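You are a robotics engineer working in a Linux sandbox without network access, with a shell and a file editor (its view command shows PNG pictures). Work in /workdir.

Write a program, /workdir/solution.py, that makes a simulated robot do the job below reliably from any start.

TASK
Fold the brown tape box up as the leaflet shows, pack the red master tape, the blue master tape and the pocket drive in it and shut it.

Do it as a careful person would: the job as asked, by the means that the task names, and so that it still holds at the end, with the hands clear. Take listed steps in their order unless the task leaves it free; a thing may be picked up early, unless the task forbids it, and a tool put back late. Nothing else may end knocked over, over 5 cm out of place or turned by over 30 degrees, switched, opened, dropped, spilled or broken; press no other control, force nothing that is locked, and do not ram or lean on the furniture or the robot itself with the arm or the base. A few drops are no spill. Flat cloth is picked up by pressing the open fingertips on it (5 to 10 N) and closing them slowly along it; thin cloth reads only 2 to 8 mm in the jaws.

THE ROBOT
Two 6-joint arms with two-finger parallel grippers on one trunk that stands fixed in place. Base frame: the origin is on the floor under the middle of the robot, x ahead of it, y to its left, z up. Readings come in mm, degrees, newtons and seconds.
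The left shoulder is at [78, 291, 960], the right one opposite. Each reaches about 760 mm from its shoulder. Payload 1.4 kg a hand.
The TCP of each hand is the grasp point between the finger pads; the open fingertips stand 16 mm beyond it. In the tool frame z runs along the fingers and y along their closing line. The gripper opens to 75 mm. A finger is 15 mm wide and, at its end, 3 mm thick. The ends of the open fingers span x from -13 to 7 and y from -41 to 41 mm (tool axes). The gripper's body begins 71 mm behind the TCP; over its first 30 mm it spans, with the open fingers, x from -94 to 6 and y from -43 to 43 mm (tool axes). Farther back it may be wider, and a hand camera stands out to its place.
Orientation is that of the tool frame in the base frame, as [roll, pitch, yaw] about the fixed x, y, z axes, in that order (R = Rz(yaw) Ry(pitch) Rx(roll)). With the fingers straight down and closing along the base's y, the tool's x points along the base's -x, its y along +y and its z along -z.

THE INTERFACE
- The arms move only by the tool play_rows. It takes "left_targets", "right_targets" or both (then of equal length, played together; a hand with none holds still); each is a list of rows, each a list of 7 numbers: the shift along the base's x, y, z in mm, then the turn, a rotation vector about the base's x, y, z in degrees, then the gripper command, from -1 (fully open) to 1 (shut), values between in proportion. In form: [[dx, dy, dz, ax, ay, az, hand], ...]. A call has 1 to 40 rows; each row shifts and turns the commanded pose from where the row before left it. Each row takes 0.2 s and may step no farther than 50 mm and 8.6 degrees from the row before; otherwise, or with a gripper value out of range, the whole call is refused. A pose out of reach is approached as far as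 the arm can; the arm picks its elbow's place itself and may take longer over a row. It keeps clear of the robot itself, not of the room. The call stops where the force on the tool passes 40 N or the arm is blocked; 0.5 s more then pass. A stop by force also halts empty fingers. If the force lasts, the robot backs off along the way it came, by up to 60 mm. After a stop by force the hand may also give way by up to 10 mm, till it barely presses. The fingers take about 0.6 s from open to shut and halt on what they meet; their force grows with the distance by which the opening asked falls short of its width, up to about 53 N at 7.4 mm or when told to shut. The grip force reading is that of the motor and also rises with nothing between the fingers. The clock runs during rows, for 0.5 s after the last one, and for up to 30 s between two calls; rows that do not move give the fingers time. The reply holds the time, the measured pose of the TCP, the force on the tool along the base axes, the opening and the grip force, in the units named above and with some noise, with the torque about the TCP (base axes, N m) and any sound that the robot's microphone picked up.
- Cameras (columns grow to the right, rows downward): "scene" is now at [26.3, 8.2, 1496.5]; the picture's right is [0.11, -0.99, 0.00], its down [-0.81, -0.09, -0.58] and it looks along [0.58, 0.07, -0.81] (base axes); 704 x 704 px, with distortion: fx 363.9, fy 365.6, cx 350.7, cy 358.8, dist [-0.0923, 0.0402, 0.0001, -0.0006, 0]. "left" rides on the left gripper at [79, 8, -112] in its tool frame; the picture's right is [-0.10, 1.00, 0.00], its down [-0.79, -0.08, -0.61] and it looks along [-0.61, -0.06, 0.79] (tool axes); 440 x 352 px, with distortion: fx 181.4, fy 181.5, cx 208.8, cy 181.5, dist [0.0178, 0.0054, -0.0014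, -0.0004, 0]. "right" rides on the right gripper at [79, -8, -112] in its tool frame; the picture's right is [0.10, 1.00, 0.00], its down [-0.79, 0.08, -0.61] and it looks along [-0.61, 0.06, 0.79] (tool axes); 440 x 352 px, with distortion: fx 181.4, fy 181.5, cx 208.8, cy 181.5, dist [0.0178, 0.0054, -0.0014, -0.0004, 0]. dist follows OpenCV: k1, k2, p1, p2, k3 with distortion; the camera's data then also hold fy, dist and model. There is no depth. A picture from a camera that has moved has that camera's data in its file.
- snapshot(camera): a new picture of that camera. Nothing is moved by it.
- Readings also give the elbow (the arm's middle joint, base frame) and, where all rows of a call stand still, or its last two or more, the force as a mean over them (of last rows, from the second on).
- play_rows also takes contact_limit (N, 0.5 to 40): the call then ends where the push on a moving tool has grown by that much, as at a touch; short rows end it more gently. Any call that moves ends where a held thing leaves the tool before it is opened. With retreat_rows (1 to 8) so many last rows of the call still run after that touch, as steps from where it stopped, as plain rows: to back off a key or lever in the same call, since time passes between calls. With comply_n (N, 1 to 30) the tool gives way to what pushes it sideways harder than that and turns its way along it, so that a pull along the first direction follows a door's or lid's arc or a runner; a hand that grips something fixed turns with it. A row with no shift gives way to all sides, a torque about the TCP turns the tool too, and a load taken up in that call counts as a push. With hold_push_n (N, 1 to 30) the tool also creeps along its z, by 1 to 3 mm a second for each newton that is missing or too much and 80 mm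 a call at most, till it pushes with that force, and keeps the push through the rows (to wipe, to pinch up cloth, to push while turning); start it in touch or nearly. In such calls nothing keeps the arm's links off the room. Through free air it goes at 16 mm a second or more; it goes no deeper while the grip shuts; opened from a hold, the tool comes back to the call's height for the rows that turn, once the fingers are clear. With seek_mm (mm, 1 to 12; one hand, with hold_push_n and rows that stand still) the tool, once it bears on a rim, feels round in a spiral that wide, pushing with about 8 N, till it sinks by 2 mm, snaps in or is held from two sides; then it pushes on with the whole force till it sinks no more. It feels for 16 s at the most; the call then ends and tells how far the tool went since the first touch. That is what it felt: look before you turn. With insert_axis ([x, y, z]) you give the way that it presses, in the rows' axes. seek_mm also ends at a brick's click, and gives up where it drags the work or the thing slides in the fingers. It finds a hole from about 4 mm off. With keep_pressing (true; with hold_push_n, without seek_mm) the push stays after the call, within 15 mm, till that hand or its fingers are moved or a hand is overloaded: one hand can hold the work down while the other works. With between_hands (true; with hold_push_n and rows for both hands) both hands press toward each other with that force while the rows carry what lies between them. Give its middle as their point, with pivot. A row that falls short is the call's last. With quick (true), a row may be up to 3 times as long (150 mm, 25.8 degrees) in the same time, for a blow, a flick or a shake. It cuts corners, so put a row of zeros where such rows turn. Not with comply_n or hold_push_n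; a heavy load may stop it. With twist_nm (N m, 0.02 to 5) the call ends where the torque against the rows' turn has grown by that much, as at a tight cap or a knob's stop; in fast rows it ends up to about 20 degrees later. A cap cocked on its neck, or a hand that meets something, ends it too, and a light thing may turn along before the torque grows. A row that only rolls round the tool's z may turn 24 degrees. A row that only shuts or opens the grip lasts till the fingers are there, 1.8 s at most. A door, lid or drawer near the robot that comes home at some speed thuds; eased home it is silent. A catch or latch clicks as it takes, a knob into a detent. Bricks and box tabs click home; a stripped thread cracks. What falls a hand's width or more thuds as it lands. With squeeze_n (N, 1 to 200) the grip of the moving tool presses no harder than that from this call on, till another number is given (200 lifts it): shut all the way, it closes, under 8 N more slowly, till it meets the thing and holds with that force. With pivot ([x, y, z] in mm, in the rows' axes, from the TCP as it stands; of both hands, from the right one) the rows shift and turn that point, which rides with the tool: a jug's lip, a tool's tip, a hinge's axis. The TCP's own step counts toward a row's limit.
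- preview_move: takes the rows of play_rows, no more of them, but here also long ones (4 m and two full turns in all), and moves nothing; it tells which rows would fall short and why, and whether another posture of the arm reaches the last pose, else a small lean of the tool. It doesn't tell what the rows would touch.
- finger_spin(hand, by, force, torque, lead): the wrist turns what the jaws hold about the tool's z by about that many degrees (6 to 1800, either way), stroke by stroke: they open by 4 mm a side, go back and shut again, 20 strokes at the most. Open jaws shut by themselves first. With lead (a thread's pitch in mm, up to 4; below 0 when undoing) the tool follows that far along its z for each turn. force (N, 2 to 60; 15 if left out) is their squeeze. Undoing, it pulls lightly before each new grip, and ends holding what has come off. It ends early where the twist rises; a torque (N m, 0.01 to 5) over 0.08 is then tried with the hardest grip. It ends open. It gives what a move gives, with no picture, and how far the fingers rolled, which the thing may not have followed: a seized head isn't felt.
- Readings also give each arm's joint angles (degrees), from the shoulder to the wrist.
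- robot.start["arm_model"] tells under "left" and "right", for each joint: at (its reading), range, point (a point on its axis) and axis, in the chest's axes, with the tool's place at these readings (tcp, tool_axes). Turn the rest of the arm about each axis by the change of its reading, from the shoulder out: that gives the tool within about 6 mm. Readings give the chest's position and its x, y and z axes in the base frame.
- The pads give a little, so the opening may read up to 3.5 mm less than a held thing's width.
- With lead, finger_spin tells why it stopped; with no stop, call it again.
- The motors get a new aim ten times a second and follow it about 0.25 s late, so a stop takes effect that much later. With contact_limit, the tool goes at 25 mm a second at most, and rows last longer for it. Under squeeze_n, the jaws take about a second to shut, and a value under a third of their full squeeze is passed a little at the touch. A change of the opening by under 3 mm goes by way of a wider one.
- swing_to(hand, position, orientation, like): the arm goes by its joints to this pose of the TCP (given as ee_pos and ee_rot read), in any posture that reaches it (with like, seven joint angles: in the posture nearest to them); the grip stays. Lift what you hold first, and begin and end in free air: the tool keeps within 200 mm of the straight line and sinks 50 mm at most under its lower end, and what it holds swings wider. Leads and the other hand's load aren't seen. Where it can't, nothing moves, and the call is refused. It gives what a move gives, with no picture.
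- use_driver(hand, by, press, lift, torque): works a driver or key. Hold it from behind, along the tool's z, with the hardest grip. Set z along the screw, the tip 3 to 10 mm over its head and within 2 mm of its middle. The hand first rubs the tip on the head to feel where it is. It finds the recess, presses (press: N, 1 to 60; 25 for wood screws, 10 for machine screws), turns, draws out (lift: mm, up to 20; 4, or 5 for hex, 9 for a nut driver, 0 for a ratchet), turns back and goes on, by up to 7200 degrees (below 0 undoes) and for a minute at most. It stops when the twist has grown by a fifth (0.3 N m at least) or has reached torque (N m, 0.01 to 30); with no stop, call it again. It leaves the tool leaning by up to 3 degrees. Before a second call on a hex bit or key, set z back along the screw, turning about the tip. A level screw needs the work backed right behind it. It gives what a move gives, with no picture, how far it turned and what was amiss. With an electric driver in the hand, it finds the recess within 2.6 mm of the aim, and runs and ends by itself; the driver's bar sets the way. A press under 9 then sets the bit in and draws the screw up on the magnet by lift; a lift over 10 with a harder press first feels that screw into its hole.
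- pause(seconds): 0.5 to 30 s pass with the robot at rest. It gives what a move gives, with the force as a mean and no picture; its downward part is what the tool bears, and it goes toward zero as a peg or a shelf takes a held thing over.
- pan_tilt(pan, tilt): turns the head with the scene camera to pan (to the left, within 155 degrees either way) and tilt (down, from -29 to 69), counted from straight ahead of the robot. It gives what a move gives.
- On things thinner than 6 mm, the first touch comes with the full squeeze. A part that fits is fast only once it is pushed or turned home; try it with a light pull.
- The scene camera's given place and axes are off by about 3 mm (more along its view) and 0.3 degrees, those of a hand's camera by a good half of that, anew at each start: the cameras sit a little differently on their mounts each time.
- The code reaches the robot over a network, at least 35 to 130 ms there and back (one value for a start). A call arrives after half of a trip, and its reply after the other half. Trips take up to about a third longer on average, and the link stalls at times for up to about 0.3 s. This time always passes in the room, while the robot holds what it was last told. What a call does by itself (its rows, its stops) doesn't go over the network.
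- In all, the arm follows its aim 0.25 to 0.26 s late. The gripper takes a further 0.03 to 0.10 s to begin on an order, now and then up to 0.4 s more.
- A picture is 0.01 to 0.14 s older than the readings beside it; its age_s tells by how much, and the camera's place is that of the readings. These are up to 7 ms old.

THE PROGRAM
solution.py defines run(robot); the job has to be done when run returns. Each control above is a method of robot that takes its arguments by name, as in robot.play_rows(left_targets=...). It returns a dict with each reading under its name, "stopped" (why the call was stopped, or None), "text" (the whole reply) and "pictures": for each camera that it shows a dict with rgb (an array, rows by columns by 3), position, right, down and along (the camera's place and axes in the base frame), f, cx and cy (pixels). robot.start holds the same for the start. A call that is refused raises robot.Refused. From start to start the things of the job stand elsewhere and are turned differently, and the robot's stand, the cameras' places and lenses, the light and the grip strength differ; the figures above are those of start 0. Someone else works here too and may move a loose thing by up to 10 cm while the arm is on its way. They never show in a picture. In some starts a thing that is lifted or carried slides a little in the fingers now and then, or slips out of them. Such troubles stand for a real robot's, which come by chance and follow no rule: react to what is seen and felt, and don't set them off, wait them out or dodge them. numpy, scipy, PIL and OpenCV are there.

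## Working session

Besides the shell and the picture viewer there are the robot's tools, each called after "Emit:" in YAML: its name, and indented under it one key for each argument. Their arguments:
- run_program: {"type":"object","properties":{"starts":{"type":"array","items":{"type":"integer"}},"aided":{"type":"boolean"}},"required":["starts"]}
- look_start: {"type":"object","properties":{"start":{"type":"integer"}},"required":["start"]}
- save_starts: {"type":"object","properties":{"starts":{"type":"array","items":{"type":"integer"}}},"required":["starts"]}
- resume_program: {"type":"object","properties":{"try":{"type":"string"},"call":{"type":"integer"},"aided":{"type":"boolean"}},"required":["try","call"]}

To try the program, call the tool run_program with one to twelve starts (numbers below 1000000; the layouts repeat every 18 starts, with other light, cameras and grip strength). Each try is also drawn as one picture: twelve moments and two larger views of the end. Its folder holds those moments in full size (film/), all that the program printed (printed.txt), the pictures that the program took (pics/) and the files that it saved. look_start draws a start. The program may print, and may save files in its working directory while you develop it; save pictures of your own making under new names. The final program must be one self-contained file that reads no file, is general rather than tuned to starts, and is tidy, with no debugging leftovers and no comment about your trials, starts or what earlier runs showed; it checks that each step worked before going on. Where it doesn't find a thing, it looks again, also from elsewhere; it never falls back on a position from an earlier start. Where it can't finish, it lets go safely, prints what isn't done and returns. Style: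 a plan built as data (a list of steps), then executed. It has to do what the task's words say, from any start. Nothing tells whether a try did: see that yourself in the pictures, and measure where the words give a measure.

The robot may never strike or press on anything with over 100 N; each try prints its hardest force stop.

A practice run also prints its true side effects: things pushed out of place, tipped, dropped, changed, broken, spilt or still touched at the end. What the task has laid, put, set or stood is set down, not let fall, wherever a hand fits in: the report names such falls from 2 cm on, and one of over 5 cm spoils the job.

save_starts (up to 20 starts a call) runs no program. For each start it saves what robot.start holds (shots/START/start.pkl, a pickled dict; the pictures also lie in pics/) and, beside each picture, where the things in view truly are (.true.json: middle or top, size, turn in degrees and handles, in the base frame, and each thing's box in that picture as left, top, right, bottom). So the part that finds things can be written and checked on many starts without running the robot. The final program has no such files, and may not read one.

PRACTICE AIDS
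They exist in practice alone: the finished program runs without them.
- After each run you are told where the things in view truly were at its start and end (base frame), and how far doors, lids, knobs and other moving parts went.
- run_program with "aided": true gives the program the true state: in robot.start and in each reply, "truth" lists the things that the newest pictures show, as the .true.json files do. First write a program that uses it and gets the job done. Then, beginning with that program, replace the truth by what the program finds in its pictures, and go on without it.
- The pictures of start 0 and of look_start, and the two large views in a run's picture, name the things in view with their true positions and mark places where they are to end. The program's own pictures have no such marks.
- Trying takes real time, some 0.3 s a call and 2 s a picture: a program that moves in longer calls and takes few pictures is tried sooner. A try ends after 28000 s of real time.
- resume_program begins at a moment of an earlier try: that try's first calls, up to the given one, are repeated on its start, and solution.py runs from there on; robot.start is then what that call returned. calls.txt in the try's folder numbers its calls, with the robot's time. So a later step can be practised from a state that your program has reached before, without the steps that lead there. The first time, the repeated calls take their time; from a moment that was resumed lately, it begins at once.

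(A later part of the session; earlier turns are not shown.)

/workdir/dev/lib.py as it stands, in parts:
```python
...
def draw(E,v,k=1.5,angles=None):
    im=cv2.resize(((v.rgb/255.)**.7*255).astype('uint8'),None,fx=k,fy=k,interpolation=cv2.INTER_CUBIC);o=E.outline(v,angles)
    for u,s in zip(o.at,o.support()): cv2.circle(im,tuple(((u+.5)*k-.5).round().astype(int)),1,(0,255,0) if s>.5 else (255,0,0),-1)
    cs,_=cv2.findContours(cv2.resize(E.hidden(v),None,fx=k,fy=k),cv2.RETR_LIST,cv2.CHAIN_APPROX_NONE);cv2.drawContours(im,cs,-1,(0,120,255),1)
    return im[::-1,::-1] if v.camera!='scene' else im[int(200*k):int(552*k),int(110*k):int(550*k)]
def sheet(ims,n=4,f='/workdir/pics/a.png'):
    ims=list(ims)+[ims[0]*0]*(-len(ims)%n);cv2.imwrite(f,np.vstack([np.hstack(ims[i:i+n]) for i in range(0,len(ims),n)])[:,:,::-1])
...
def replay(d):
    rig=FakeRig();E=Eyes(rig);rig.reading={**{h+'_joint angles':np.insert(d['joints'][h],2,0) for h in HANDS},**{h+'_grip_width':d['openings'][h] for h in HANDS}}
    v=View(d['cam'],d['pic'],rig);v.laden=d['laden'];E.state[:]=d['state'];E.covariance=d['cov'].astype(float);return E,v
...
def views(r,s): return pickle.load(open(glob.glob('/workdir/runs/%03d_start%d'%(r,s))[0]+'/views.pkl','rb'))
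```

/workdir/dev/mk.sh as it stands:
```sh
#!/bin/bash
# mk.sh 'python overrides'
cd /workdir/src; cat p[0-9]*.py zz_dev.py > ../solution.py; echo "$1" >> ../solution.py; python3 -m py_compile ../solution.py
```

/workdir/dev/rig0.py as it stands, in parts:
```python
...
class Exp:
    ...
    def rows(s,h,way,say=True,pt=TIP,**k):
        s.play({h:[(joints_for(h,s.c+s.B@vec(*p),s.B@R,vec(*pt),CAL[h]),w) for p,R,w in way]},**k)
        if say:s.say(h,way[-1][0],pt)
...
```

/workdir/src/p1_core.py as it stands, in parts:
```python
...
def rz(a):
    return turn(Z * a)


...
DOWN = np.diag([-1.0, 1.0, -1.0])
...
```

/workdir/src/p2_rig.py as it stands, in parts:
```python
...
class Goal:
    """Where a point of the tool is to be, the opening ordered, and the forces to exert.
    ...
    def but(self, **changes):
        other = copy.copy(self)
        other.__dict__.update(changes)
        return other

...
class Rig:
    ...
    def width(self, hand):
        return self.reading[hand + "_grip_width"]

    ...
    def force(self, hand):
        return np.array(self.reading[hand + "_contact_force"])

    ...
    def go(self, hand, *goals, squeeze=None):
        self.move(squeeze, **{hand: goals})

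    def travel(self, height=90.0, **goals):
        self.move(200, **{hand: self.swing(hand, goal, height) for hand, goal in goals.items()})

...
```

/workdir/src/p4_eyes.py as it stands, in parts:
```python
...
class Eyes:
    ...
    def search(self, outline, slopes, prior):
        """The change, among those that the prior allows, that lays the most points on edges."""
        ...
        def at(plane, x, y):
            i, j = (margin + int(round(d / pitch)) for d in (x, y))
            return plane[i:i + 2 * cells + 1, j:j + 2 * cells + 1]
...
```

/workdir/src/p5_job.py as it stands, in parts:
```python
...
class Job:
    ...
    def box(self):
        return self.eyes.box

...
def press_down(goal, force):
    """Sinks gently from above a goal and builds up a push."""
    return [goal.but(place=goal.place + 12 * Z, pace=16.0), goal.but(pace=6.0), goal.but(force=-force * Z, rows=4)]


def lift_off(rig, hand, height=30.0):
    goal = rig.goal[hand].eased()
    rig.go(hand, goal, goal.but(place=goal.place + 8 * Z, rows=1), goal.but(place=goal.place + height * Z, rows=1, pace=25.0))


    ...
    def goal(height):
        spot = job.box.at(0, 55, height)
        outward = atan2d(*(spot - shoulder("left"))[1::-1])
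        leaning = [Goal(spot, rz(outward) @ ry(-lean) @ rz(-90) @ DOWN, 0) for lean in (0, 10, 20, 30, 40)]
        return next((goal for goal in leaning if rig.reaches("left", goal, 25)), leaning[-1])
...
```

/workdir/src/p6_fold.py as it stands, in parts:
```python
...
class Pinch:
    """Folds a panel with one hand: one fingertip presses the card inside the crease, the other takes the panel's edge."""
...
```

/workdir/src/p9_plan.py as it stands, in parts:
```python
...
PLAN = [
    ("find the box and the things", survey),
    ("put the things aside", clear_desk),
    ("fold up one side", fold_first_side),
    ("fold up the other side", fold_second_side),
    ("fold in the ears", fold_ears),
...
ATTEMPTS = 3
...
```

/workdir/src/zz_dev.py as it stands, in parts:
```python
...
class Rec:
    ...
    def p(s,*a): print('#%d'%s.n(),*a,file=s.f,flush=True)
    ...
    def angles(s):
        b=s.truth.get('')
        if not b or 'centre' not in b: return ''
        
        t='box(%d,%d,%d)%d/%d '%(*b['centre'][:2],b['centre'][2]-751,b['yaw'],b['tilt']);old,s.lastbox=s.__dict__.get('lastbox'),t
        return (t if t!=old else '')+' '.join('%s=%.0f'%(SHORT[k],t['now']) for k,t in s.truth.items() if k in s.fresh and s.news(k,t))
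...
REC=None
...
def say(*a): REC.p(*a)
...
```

```bash
cd /workdir && f(){ grep -v -E "item|grasp|put r|desk|aside|find the" runs/044_start$1/log.txt | cut -c1-150 | sed 's/a move was stopped: stopped in//; s/ (left hand): the//'; }; f 14 | head -34; echo; f 12 | head -26; echo; f 16 | awk '/roll and lock/{p=1} p||/lift from|over|stopped/' | head -50
```

```text
#28 ===== fold up one side t=50 
#36   lift from 0 S11: w 70>47 (67) want 35 box(333,69,0)7/0 fS=5
#42 look l  far side 17 0.98 0.96 s0 n95 d[ 1.8 -4.6  0.3] fS:17/5
#45   lift from 17 S15: w 71>40 (61) want 66 box(333,68,0)7/0 fS=8
#54   lift from 8 S13: w 69>47 (63) want 56 box(324,68,0)7/0 fS=42
#60 look l  far side 21 0.97 0.95 s2 n91 d[ 2.8 -4.  -0.2] fS:21/17
#63   lift from 21 S19: w 68>46 (59) want 71 box(314,67,0)6/0 fS=53
#72   lift from 24 S11: w 60>41 (58) want 76 box(306,67,0)6/0 fS=67
#81   lift from 31 S15: w 57>32 (52) want 88 fS=108
#89   over 21 21.2 box(307,67,0)6/0 fS=138 fFE=-6 fBE=-6
#95 look l  far side 81 0.92 0.53 s1 n153 d[ 1.9 -4.1 -0.1] 
#97   over 28 27.8 fS=142 fFE=-17 fBE=-17
#103 look l  far side 97 0.90 0.76 s8 n153 d[ 7.1 -3.3 -0.6] fS:97/84
#103 ===== fold up the other side t=190 box(306,67,0)6/0 fS=84 fFE=-3 fBE=-3
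#106 look l    0.71 0.86 s10 n153 d[ 3.7 -3.8 -0.7] fS:97/84
#120   lift from 0 S11: w 66>49 (67) want 36 box(397,130,0)6/0 nS=13
#129   lift from 13 S15: w 67>46 (62) want 62 box(404,132,0)6/0 nS=49
#140   stopped stopped in row 17 force on the to box(409,134,0)7/0 nS=25
#148   lift from 24 S19: w 62>42 (58) want 77 box(412,136,0)8/0 nS=66
#157   lift from 33 S11: w 62>30 (50) want 93 nS=107
#158   over 20 19.1 nS=121
#164 look l  near side 69 0.99 0.93 s2 n82 d[ 1.  -3.6  0.1] nS:69/66
#166   over 26 27.1 box(413,137,0)8/0 nS=137 nFE=-6 nBE=-6
#170 look s  near side 96 0.78 0.87 s8 n135 d[12.2 -3.5 -0.1] nS:96/80
#172 look l  near side 77 0.96 0.68 s7 n120 d[ 9.9 -4.9  0. ] 
#176   stopped stopped in row 19 force on the to box(452,141,1)13/0 nS=81 nFE=-1 nBE=-1
#179 TROUBLE a move was stopped: row 1 (row 1: joint 4 at its end (1 is at the shoulder); short by 13.0 mm and 0.0 degrees) 
#184 TROUBLE a move was stopped: row 1 (row 1: joint 4 at its end (1 is at the shoulder); short by 21.0 mm and 1.0 degrees) 
#189 TROUBLE a move was stopped: row 1 (row 1: joint 4 at its end (1 is at the shoulder); short by 21.0 mm and 1.0 degrees) 
#191 END 
#191 wall 427 sim 347.0

#16 ===== fold up one side t=25 
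#24   lift from 0 S11: w 66>62 (67) want 35 box(364,146,0)-13/0 fS=38
#33   lift from 13 S15: w 64>47 (62) want 62 box(358,147,0)-14/0 fS=47
#42   lift from 21 S13: w 65>45 (59) want 72 box(349,151,0)-15/0 fS=58
#53   stopped stopped in row 10 force on the to box(337,155,0)-16/0 fS=28
#63   stopped stopped in row 14 force on the to box(323,160,0)-17/0 
#68 look l  far side 31 0.95 0.86 s4 n85 d[ 3.3  2.9 -0. ] fS:31/27
#73   stopped stopped in row 7 force on the too box(319,162,0)-18/0 
#81   lift from 28 S13: w 63>40 (55) want 83 box(308,167,0)-19/0 fS=70
#90   lift from 35 S19: w 60>28 (48) want 97 box(309,166,0)-19/0 fS=112
#91   over 20 19.1 fS=122
#99   over 25 24.6 box(299,176,0)-21/0 fS=22
#103 look s  far side 68 0.81 0.61 s1 n60 d[ 20.1 -10.5   3.7] fS:68/26
#105 look l  far side 105 0.82 0.75 s48 n148 d[ 39.3 -13.9   0.4] fS:105/26
#108 look s  far side 97 0.85 0.52 s1 n74 d[ 37.2 -12.6   0.1] fS:97/26
#110 look l  far side 94 0.77 0.72 s0 n152 d[ 37.2 -12.7  -0.2] fS:94/26
#110 ===== fold up the other side t=182 box(289,183,0)-22/0 fS=26
#113 look l    0.63 0.75 s1 n155 d[ 36.1 -11.9  -0. ] fS:94/26
#122 look l    0.65 0.51 s2 n78 d[-0.4  3.1  0.2] 
#131 look l FAILED   0.61 0.47 s0 n73 d[0.9 2.6 0.2] 
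#131 look l FAILED   0.59 0.47 s0 n74 d[0.9 2.6 0.2] 
#131 TROUBLE the box is not where it was 
#172 TROUBLE the box would not slide into place box(377,132,0)-17/0 
#213 TROUBLE the box would not slide into place box(378,130,0)-17/0 
#215 END 
#215 wall 457 sim 398.7

#46   lift from 0 S11: w 66>46 (67) want 35 box(422,137,0)21/0 
#55   lift from 2 S15: w 67>54 (67) want 37 box(421,137,0)21/0 nS=13
#64   lift from 9 S13: w 67>48 (64) want 53 box(426,139,0)22/0 nS=46
#75   stopped stopped in row 19 force on the to box(432,145,0)23/0 nS=25
#83   lift from 24 S11: w 65>43 (61) want 67 box(437,147,0)23/0 nS=65
#92   lift from 36 S15: w 62>31 (52) want 88 box(437,148,0)24/0 nS=104
#93   over 21 20.5 nS=118
#101   over 26 27.3 box(438,148,0)24/0 nS=138 nBE=-6 nFE=-6
#109   over 26 26.9 box(446,153,0)25/0 nS=139 nBE=-10 nFE=-10
#124 look s  overview  0.93 0.89 s1 n305 d[12.1 -2.1  2.1] 
#132   lift from 0 S11: w 62>47 (67) want 35 box(392,131,0)6/0 fS=2
#141   lift from 17 S15: w 62>39 (61) want 67 box(392,130,0)6/0 fS=7
#150   lift from 11 S13: w 59>47 (63) want 59 box(388,130,0)6/0 fS=42
#159   lift from 16 S19: w 62>46 (61) want 65 box(377,129,0)4/0 fS=52
#168   lift from 23 S11: w 61>43 (58) want 76 box(369,129,0)4/0 fS=63
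#177   lift from 30 S15: w 58>32 (53) want 86 box(370,129,0)4/0 fS=102
#186   lift from 53 S13: w 56>27 (48) want 109 box(369,129,0)3/0 fS=120
#187   over 26 25.6 box(368,129,0)3/0 fS=123
#195   over 27 27.7 box(365,129,0)3/0 fS=139 fBE=-10 fFE=-10
#203   over 28 28.5 box(357,129,0)2/0 
#218 look s  overview  0.92 0.92 s4 n303 d[11.3 -2.5  1.5] 
#251 ===== roll and lock the front wall t=499 nS=82 nFE=74
#257 look l    0.93 0.77 s14 n128 d[11.  -3.4  0.6] 
#258 lifted l want [-64 -96  56] is [-63 -95  57] F [ 0  1 -1] w2 box(379,125,21)6/9 nS=87 nFE=91 
#259 under r want [ -10 -188    6] is [ -12 -191    5] F [ 1 -1  1] w0 box(377,127,21)6/10  
#265 lift r want [ -10 -164   62] is [  -6 -161   72] F [ 1 -2 -1] w0 box(379,130,0)7/0 nS=80 nFE=75 FW=39 WT=9 IW=7 fS=81 
#266 up r want [-10 -97  94] is [ -9 -91 102] F [ 1 -1  0] w62 nS=76 nFE=89 FW=88 WT=7 fS=77 fFE=89 
#267 f[0. 0.] r want [-10 -79  93] is [ -9 -69  97] F [-3 -4  2] w62 nFE=108 FW=94 WT=16 IW=13 fFE=109 
#268 f[-1. -1.] r want [-10 -67  86] is [ -9 -60  87] F [-2 -2  4] w62 nFE=106 WT=36 fFE=107 
#269 f[-1. -1.] r want [-10 -58  74] is [ -7 -57  75] F [-2  1  6] w62 nS=80 nFE=109 WT=54 IW=14 fS=80 
#270 f[-1. -2.] r want [-10 -53  63] is [ -8 -54  71] F [-2  0  9] w62 nFE=110 WT=56 IW=20 fFE=110 
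#271 f[-1. -3.] r want [-10 -53  63] is [ -9 -54  69] F [-1  0  9] w62 nS=81 FW=93 WT=54 IW=26 fS=81 
#272 f[-1. -5.] r want [-10 -53  63] is [ -8 -54  67] F [-1  0 10] w62 WT=52 IW=31 
#273 f[-1. -6.] r want [-10 -52  51] is [ -8 -54  65] F [-1 -2 15] w62 WT=47 IW=43 
#274 f[-1. -8.] r want [-10 -52  51] is [ -8 -54  64] F [-1 -1 17] w62 nS=83 fS=83 
#275 f[-1. -8.] r want [-10 -52  51] is [ -9 -54  63] F [ 0 -2 18] w62 IW=46 
#277 f[0. 0.] r want [ -10 -102   39] is [  -8 -104   62] F [-2 -3 15] w49 nS=85 IW=50 fS=85 
#278 f[ 0. -4.] r want [ -10 -102   39] is [  -8 -104   61] F [-4 -6 20] w49 fFE=109 
#279 f[ 0. -8.] r want [ -10 -102   39] is [  -8 -104   60] F [-1 -4 23] w49 nFE=108 IW=55 
#280 f[ 0. -8.] r want [ -10 -102   32] is [  -8 -102   58] F [-2 -4 26] w46 FW=91 WT=43 IW=60 fFE=107 
#281 f[ 0. -8.] r want [ -10 -102   32] is [  -8 -102   56] F [-1 -4 25] w46 nS=86 nFE=107 IW=62 fS=86 
#282 f[ 0. -8.] r want [ -10 -102   32] is [  -8 -102   56] F [ 0 -4 24] w46 box(379,131,0)7/0 IW=64 
#285 TROUBLE  row 1 (right hand): the force on the tool passed its limit at 40 N (the readings are from after the stop);
#290 look s  overview  0.70 0.85 s2 n289 d[12.8 -1.4  2. ] 
#293 look l    0.93 0.91 s3 n132 d[12.  -0.9  1.4] FW:7/51 WT:0/37 IW:0/37
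#299 look s  overview  0.92 0.98 s1 n332 d[11.7 -2.6  1.8] 
#302 look r    0.68 0.70 s1 n140 d[11.4 -2.7  1.8] 
#305 look l    0.64 0.90 s4 n121 d[10.7 -4.1  2.1] 
#306 lifted l want [-64 -96  56] is [-62 -95  53] F [-1  1  1] w2 box(384,120,20)5/8 nS=84 nFE=92 FW=39 WT=32 IW=33 fS=81 fFE=75 
#309 TROUBLE  row 3 (right hand): the force on the tool passed its limit at 40 N (the readings are from after the stop);
```

```bash
cd /workdir && python3 - <<'E'
exec(open('/workdir/dev/lib.py').read())
import re
for path in sorted(glob.glob('/workdir/runs/04[234]_start*')):
    L=pickle.load(open(path+'/log.pkl','rb'));h='left'
    q=lambda o:np.array(o[h+'_joint angles'])[[0,1,3,4,5,6]]
    for i,(n,k,o) in enumerate(L):
        if n=='play_rows' and o['stopped'] and 'left hand): the force' in o['stopped']:
            r=int(re.search(r'row (\d+)',o['stopped'])[1]);rows=np.array(k['left_targets']);b=L[i-1][2]
            p0=np.array(b['left_ee_pos']);p1=np.array(o['left_ee_pos'])
            print(path[-11:],i,r,len(rows),'dt %.1f'%(o['time']-b['time']),'S',k.get('squeeze_n'),'w %.0f>%.0f'%(b['left_grip_width'],o['left_grip_width']),'F0',np.round(b['left_contact_force']),(p1-p0).round(),q(o).round(),rows[r-1,:6].round())
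E
```

```text
042_start14 41 12 19 dt 2.9 S 20 w 68>72 F0 [ 2. -1. 17.] [-2. -2. 18.] [ 39.  41.  97.  27. 100. -47.] [-5.  2. -0.  0. -1. -0.]
042_start14 54 11 19 dt 2.7 S 20 w 68>65 F0 [ 3. -1. 18.] [-3. -2. 18.] [ 39.  41.  97.  27.  99. -46.] [-5.  2.  0.  0. -1. -0.]
/042_start5 106 15 39 dt 3.6 S 200 w 74>27 F0 [ 2. -2. 19.] [ 8.  1. 20.] [ 27.  64.  63.  90.  87. -84.] [17. -6. -8. -1. -3.  0.]
043_start12 45 11 22 dt 2.7 S None w 74>58 F0 [-4.  1. 18.] [-6.  3. 11.] [ 30.  39. 103.  22.  96. -78.] [-5.  4. -0. -0. -3. -0.]
044_start12 51 10 21 dt 2.4 S 9 w 60>49 F0 [-0.  0. 18.] [-3.  2.  8.] [ 30.  40. 102.  28.  94. -80.] [-5.  3.  0. -0. -2. -0.]
044_start12 61 14 21 dt 3.2 S 9 w 62>47 F0 [ 3. -2. 19.] [-4.  2. 13.] [ 32.  32. 119.   8.  96. -79.] [-1.  2. -0. -0. -2. -0.]
044_start12 71 7 21 dt 1.9 S 9 w 62>59 F0 [ 1.  0. 18.] [-1.  2.  6.] [ 31.  40. 100.  36.  92. -81.] [-7.  4.  1. -0. -1.  0.]
044_start14 138 17 21 dt 3.9 S 9 w 65>46 F0 [-2. -1. 17.] [ 8.  9. 10.] [ 35.  48.  90.  63.  69. -54.] [ 5. -0. -4. -1.  1. -1.]
044_start14 174 19 40 dt 4.3 S 200 w 74>27 F0 [ 3.  0. 16.] [22. 10.  3.] [ 28.  65.  62.  81.  68. -60.] [0. 0. 0. 0. 0. 0.]
044_start16 73 19 21 dt 4.2 S 9 w 65>44 F0 [-3.  0. 17.] [ 8.  4. 20.] [ 29.  59.  71.  76.  65. -44.] [0. 0. 0. 0. 0. 0.]
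```

```bash
cd /workdir && cat > /tmp/exp.py <<'E'
def experiment(job):
    global FARTHEST
    rig=job.rig;h='left';p=Pinch(job,'far side')
    for S,P in ((3,20),(5,20),(7,20),(9,20),(12,20),(9,30)):
        g=Goal(job.box.at(20,10,1),job.box.axes@rz(-90)@DOWN,60)
        rig.travel(30.0,left=g.but(place=g.place+15*Z))
        rig.go(h,*press_down(g,P));w=[rig.width(h)]
        rig.goal[h]=rig.goal[h].but(opening=0)
        for k in range(3):
            rig.go(h,rig.goal[h].but(rows=3),squeeze=S);w.append(rig.width(h))
        say('S',S,'P',P,w,'F',rig.force(h),'g',rig.reading['left_grasp_force'],'t %.1f'%rig.reading['time'])
        lift_off(rig,h,15)
    FARTHEST=400
    for P,pace in ((32,8),(29,8),(26,8),(23,8),(32,4),(29,4),(26,16)):
        res=[]
        for k in range(2):
            try:
                rig.travel(30.0,left=p.goal(40,0,0,0,height=15))
                rig.go(h,p.goal(40,0,0,0,height=1,pace=6.0),p.goal(40,0,0,0,P,rows=4,height=1));f=rig.force(h)[2]
                rig.go(h,p.goal(40,30,0,0,P,pace=pace,height=1),p.goal(40,15,0,0,10,pace=pace*1.5,height=1))
                lift_off(rig,h,15);res.append('ok %.0f'%f)
            except Stopped as e: res.append(str(e)[28:38]+str(e)[52:66])
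        say('P',P,'pace',pace,res,REC.angles())
PLAN[1:]=[('exp',experiment)];ATTEMPTS=1
E
dev/mk.sh "$(cat /tmp/exp.py)"
```

```text
(no output)
```

Emit:
run_program:
  starts: [12]
  aided: true

```text
start 12: the program ran to its end; ended at 99 s after 47 calls; force stops 1, the hardest at 40 N; side effects: none; picture: runs/045_start12/film.png
truly, at the start (base frame, mm): brown tape box middle [363.0, 146.0, 751.0], turned -14.0 degrees; master tape middle [302.0, -277.0, 758.0], turned 100.0 degrees; brown tape box inside top [363.0, 148.0, 753.0], turned -14.0 degrees; master tape middle [303.0, -181.0, 758.0], turned 171.0 degrees; pocket drive middle [416.0, -202.0, 758.0], turned 146.0 degrees; brown tape box left front ear middle [220.0, 55.0, 751.0], turned to -0.0 degrees (shut 90.0, open 0.0); brown tape box wall top middle [327.0, 0.0, 751.0], turned to -0.0 degrees (shut 90.0, open 0.0); brown tape box front wall middle [334.0, 28.0, 751.0], turned to -0.0 degrees (shut 90.0, open 0.0); brown tape box inner wall middle [320.0, -28.0, 751.0], turned to 0.0 degrees (shut 90.0, open 0.0); brown tape box left side middle [249.0, 174.0, 751.0], turned to 0.0 degrees (shut 90.0, open 0.0); brown tape box right front ear middle [448.0, 0.0, 751.0], turned to -0.0 degrees (shut 90.0, open 0.0); brown tape box right side middle [477.0, 119.0, 751.0], turned to 0.0 degrees (shut 90.0, open 0.0); brown tape box left back ear middle [278.0, 292.0, 751.0], turned to 0.0 degrees (shut 90.0, open 0.0); brown tape box back wall middle [391.0, 265.0, 751.0], turned to -0.0 degrees (shut 90.0, open 0.0); brown tape box right back ear middle [505.0, 237.0, 751.0], turned to 0.0 degrees (shut 90.0, open 0.0); brown tape box lid middle [419.0, 379.0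, 751.0], turned to 0.0 degrees (shut 90.0, open 0.0)
truly, at the end (base frame, mm): brown tape box middle [362.0, 146.0, 751.0], turned -14.0 degrees; master tape middle [302.0, -277.0, 758.0], turned 100.0 degrees; brown tape box inside top [362.0, 148.0, 753.0], turned -14.0 degrees; master tape middle [303.0, -181.0, 758.0], turned 171.0 degrees; pocket drive middle [416.0, -202.0, 758.0], turned 146.0 degrees; brown tape box right side middle [476.0, 119.0, 752.0], turned to 0.1 degrees (shut 90.0, open 0.0); brown tape box back wall middle [391.0, 265.0, 752.0], turned to 0.1 degrees (shut 90.0, open 0.0); brown tape box front wall middle [333.0, 27.0, 752.0], turned to 0.3 degrees (shut 90.0, open 0.0); brown tape box left side middle [248.0, 174.0, 752.0], turned to 0.0 degrees (shut 90.0, open 0.0); brown tape box right back ear middle [504.0, 237.0, 752.0], turned to 0.1 degrees (shut 90.0, open 0.0); brown tape box wall top middle [326.0, -1.0, 752.0], turned to -0.0 degrees (shut 90.0, open 0.0); brown tape box right front ear middle [447.0, 0.0, 752.0], turned to 0.0 degrees (shut 90.0, open 0.0); brown tape box left back ear middle [277.0, 292.0, 752.0], turned to 0.0 degrees (shut 90.0, open 0.0); brown tape box left front ear middle [219.0, 55.0, 752.0], turned to 0.0 degrees (shut 90.0, open 0.0); brown tape box inner wall middle [319.0, -28.0, 752.0], turned to -0.0 degrees (shut 90.0, open 0.0); brown tape box lid middle [418.0, 379.0, 752.0], turned to -0.1 degrees (shut 90.0, open 0.0)
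truly, parts that move: brown tape box left front ear turns from 90 (shut) to 0 (open) degrees: -0 at the start, -0 to -0 on the way, 0 at the end; brown tape box wall top turns from 90 (shut) to 0 (open) degrees: -0 at the start, -0 to -0 on the way, -0 at the end; brown tape box front wall turns from 90 (shut) to 0 (open) degrees: -0 at the start, -0 to 0.3 on the way, 0.3 at the end; brown tape box inner wall turns from 90 (shut) to 0 (open) degrees: 0 at the start, 0 to 0 on the way, -0 at the end; brown tape box left side turns from 90 (shut) to 0 (open) degrees: 0 at the start, 0 to 0 on the way, 0 at the end; brown tape box right front ear turns from 90 (shut) to 0 (open) degrees: -0 at the start, -0 to -0 on the way, 0 at the end; brown tape box right side turns from 90 (shut) to 0 (open) degrees: 0 at the start, 0 to 0.1 on the way, 0.1 at the end; brown tape box left back ear turns from 90 (shut) to 0 (open) degrees: 0 at the start, 0 to 0 on the way, 0 at the end
trouble: a move was stopped: stopped in row 1 (left hand): the force on the tool passed its limit at 40 N (the readings are from after the stop); the commanded pose is now the measured one
Not done: exp (a move was stopped: stopped in row 1 (left hand): the force on the tool passed its limit at 40 N (the readings are from after the stop); the commanded pose is now the measured one).
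```

```bash
cd /workdir && cut -c1-170 runs/045_start12/log.txt
```

```text
#0 ===== find the box and the things t=0 box(363,146,0)-14/0 
#3 desk 205.0
#16 ===== exp t=25 
#21 S 3 P 20 [60.0, 57.6, 57.5, 57.5] F [-1.1 -0.7 23.4] g 3.8 t 42.6
#27 S 5 P 20 [59.0, 57.1, 57.1, 57.1] F [-1.5  0.6 23.7] g 3.4 t 56.2
#33 S 7 P 20 [60.2, 55.1, 55.1, 55.1] F [-1.9  0.4 24.3] g 8.1 t 70.0
#39 S 9 P 20 [60.2, 55.7, 55.7, 55.7] F [-1.8  0.2 25.6] g 5.5 t 83.8
#45 TROUBLE a move was stopped: stopped in row 1 (left hand): the force on the tool passed its limit at 40 N (the readings are from after the stop); the commanded box(362
#47 END 
#47 wall 117 sim 99.3
```

```bash
cd /workdir && cat > /tmp/t8.py <<'E'
exec(open('/workdir/dev/lib.py').read())
ims=[]
for r,s,ns in ((44,14,(42,103)),(44,16,(124,138)),(44,12,(97,105))):
    for d in views(r,s):
        if d['n'] in ns and 'found' in d:
            E,v=replay(d);im=draw(E,v,1.2);ims.append(np.ascontiguousarray(im[:422,:528]));print(s,d['n'],d['cam'],E.state[3:17].round(),d['truth'][''],E.pose,E.state[53:])
sheet(ims,3)
E
python3 /tmp/t8.py
```

```text
14 42 left [-0.  0.  0.  0.  0.  0. 17. -0. -0.  0. -0.  0. -0. -0.] ([333.0, 69.0, 751.0], 7.0) [334.8  64.4   7.3] [-0.4  0.9  2.1 -0.   0.1 -0.1]
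14 103 left [ 0.  0.  0.  0.  0.  0. 97. -0. -0.  0. -0. -0. -0. -0.] ([306.0, 67.0, 751.0], 6.0) [313.1  63.7   5.4] [-0.4  1.   2.1  0.   0.1 -0.1]
16 124 scene [ 0.  0.  0.  0.  0.  0. -0. -0. -0.  0. 82. -0.  0. -0.] ([391.0, 131.0, 752.0], 6.0) [403.1 128.9   8.1] [-0.8  1.   3.2  0.1  0.3 -0.2]
16 138 left [ 0.  0.  0.  0.  0.  0. 17. -0. -0.  0. 83. -0.  0. -0.] ([392.0, 131.0, 751.0], 6.0) [408.2 129.4   6.3] [-0.8  1.1  3.2  0.2  0.3 -0.2]
12 97 left [ 0.  0.  0.  0.  0.  0. 67. -0. -0. -0. -0. -0. -0. -0.] ([309.0, 166.0, 751.0], -19.0) [309.  168.7 -18.4] [-0.   0.5  0.3  0.   0.3 -0.1]
12 105 left [  0.   0.   0.   0.   0.   0. 105.  -0.  -0.  -0.  -0.  -0.  -0.  -0.] ([289.0, 183.0, 751.0], -22.0) [328.3 169.1 -21.6] [-0.1  0.5  0.5  0.   0.3 -0.1]
```

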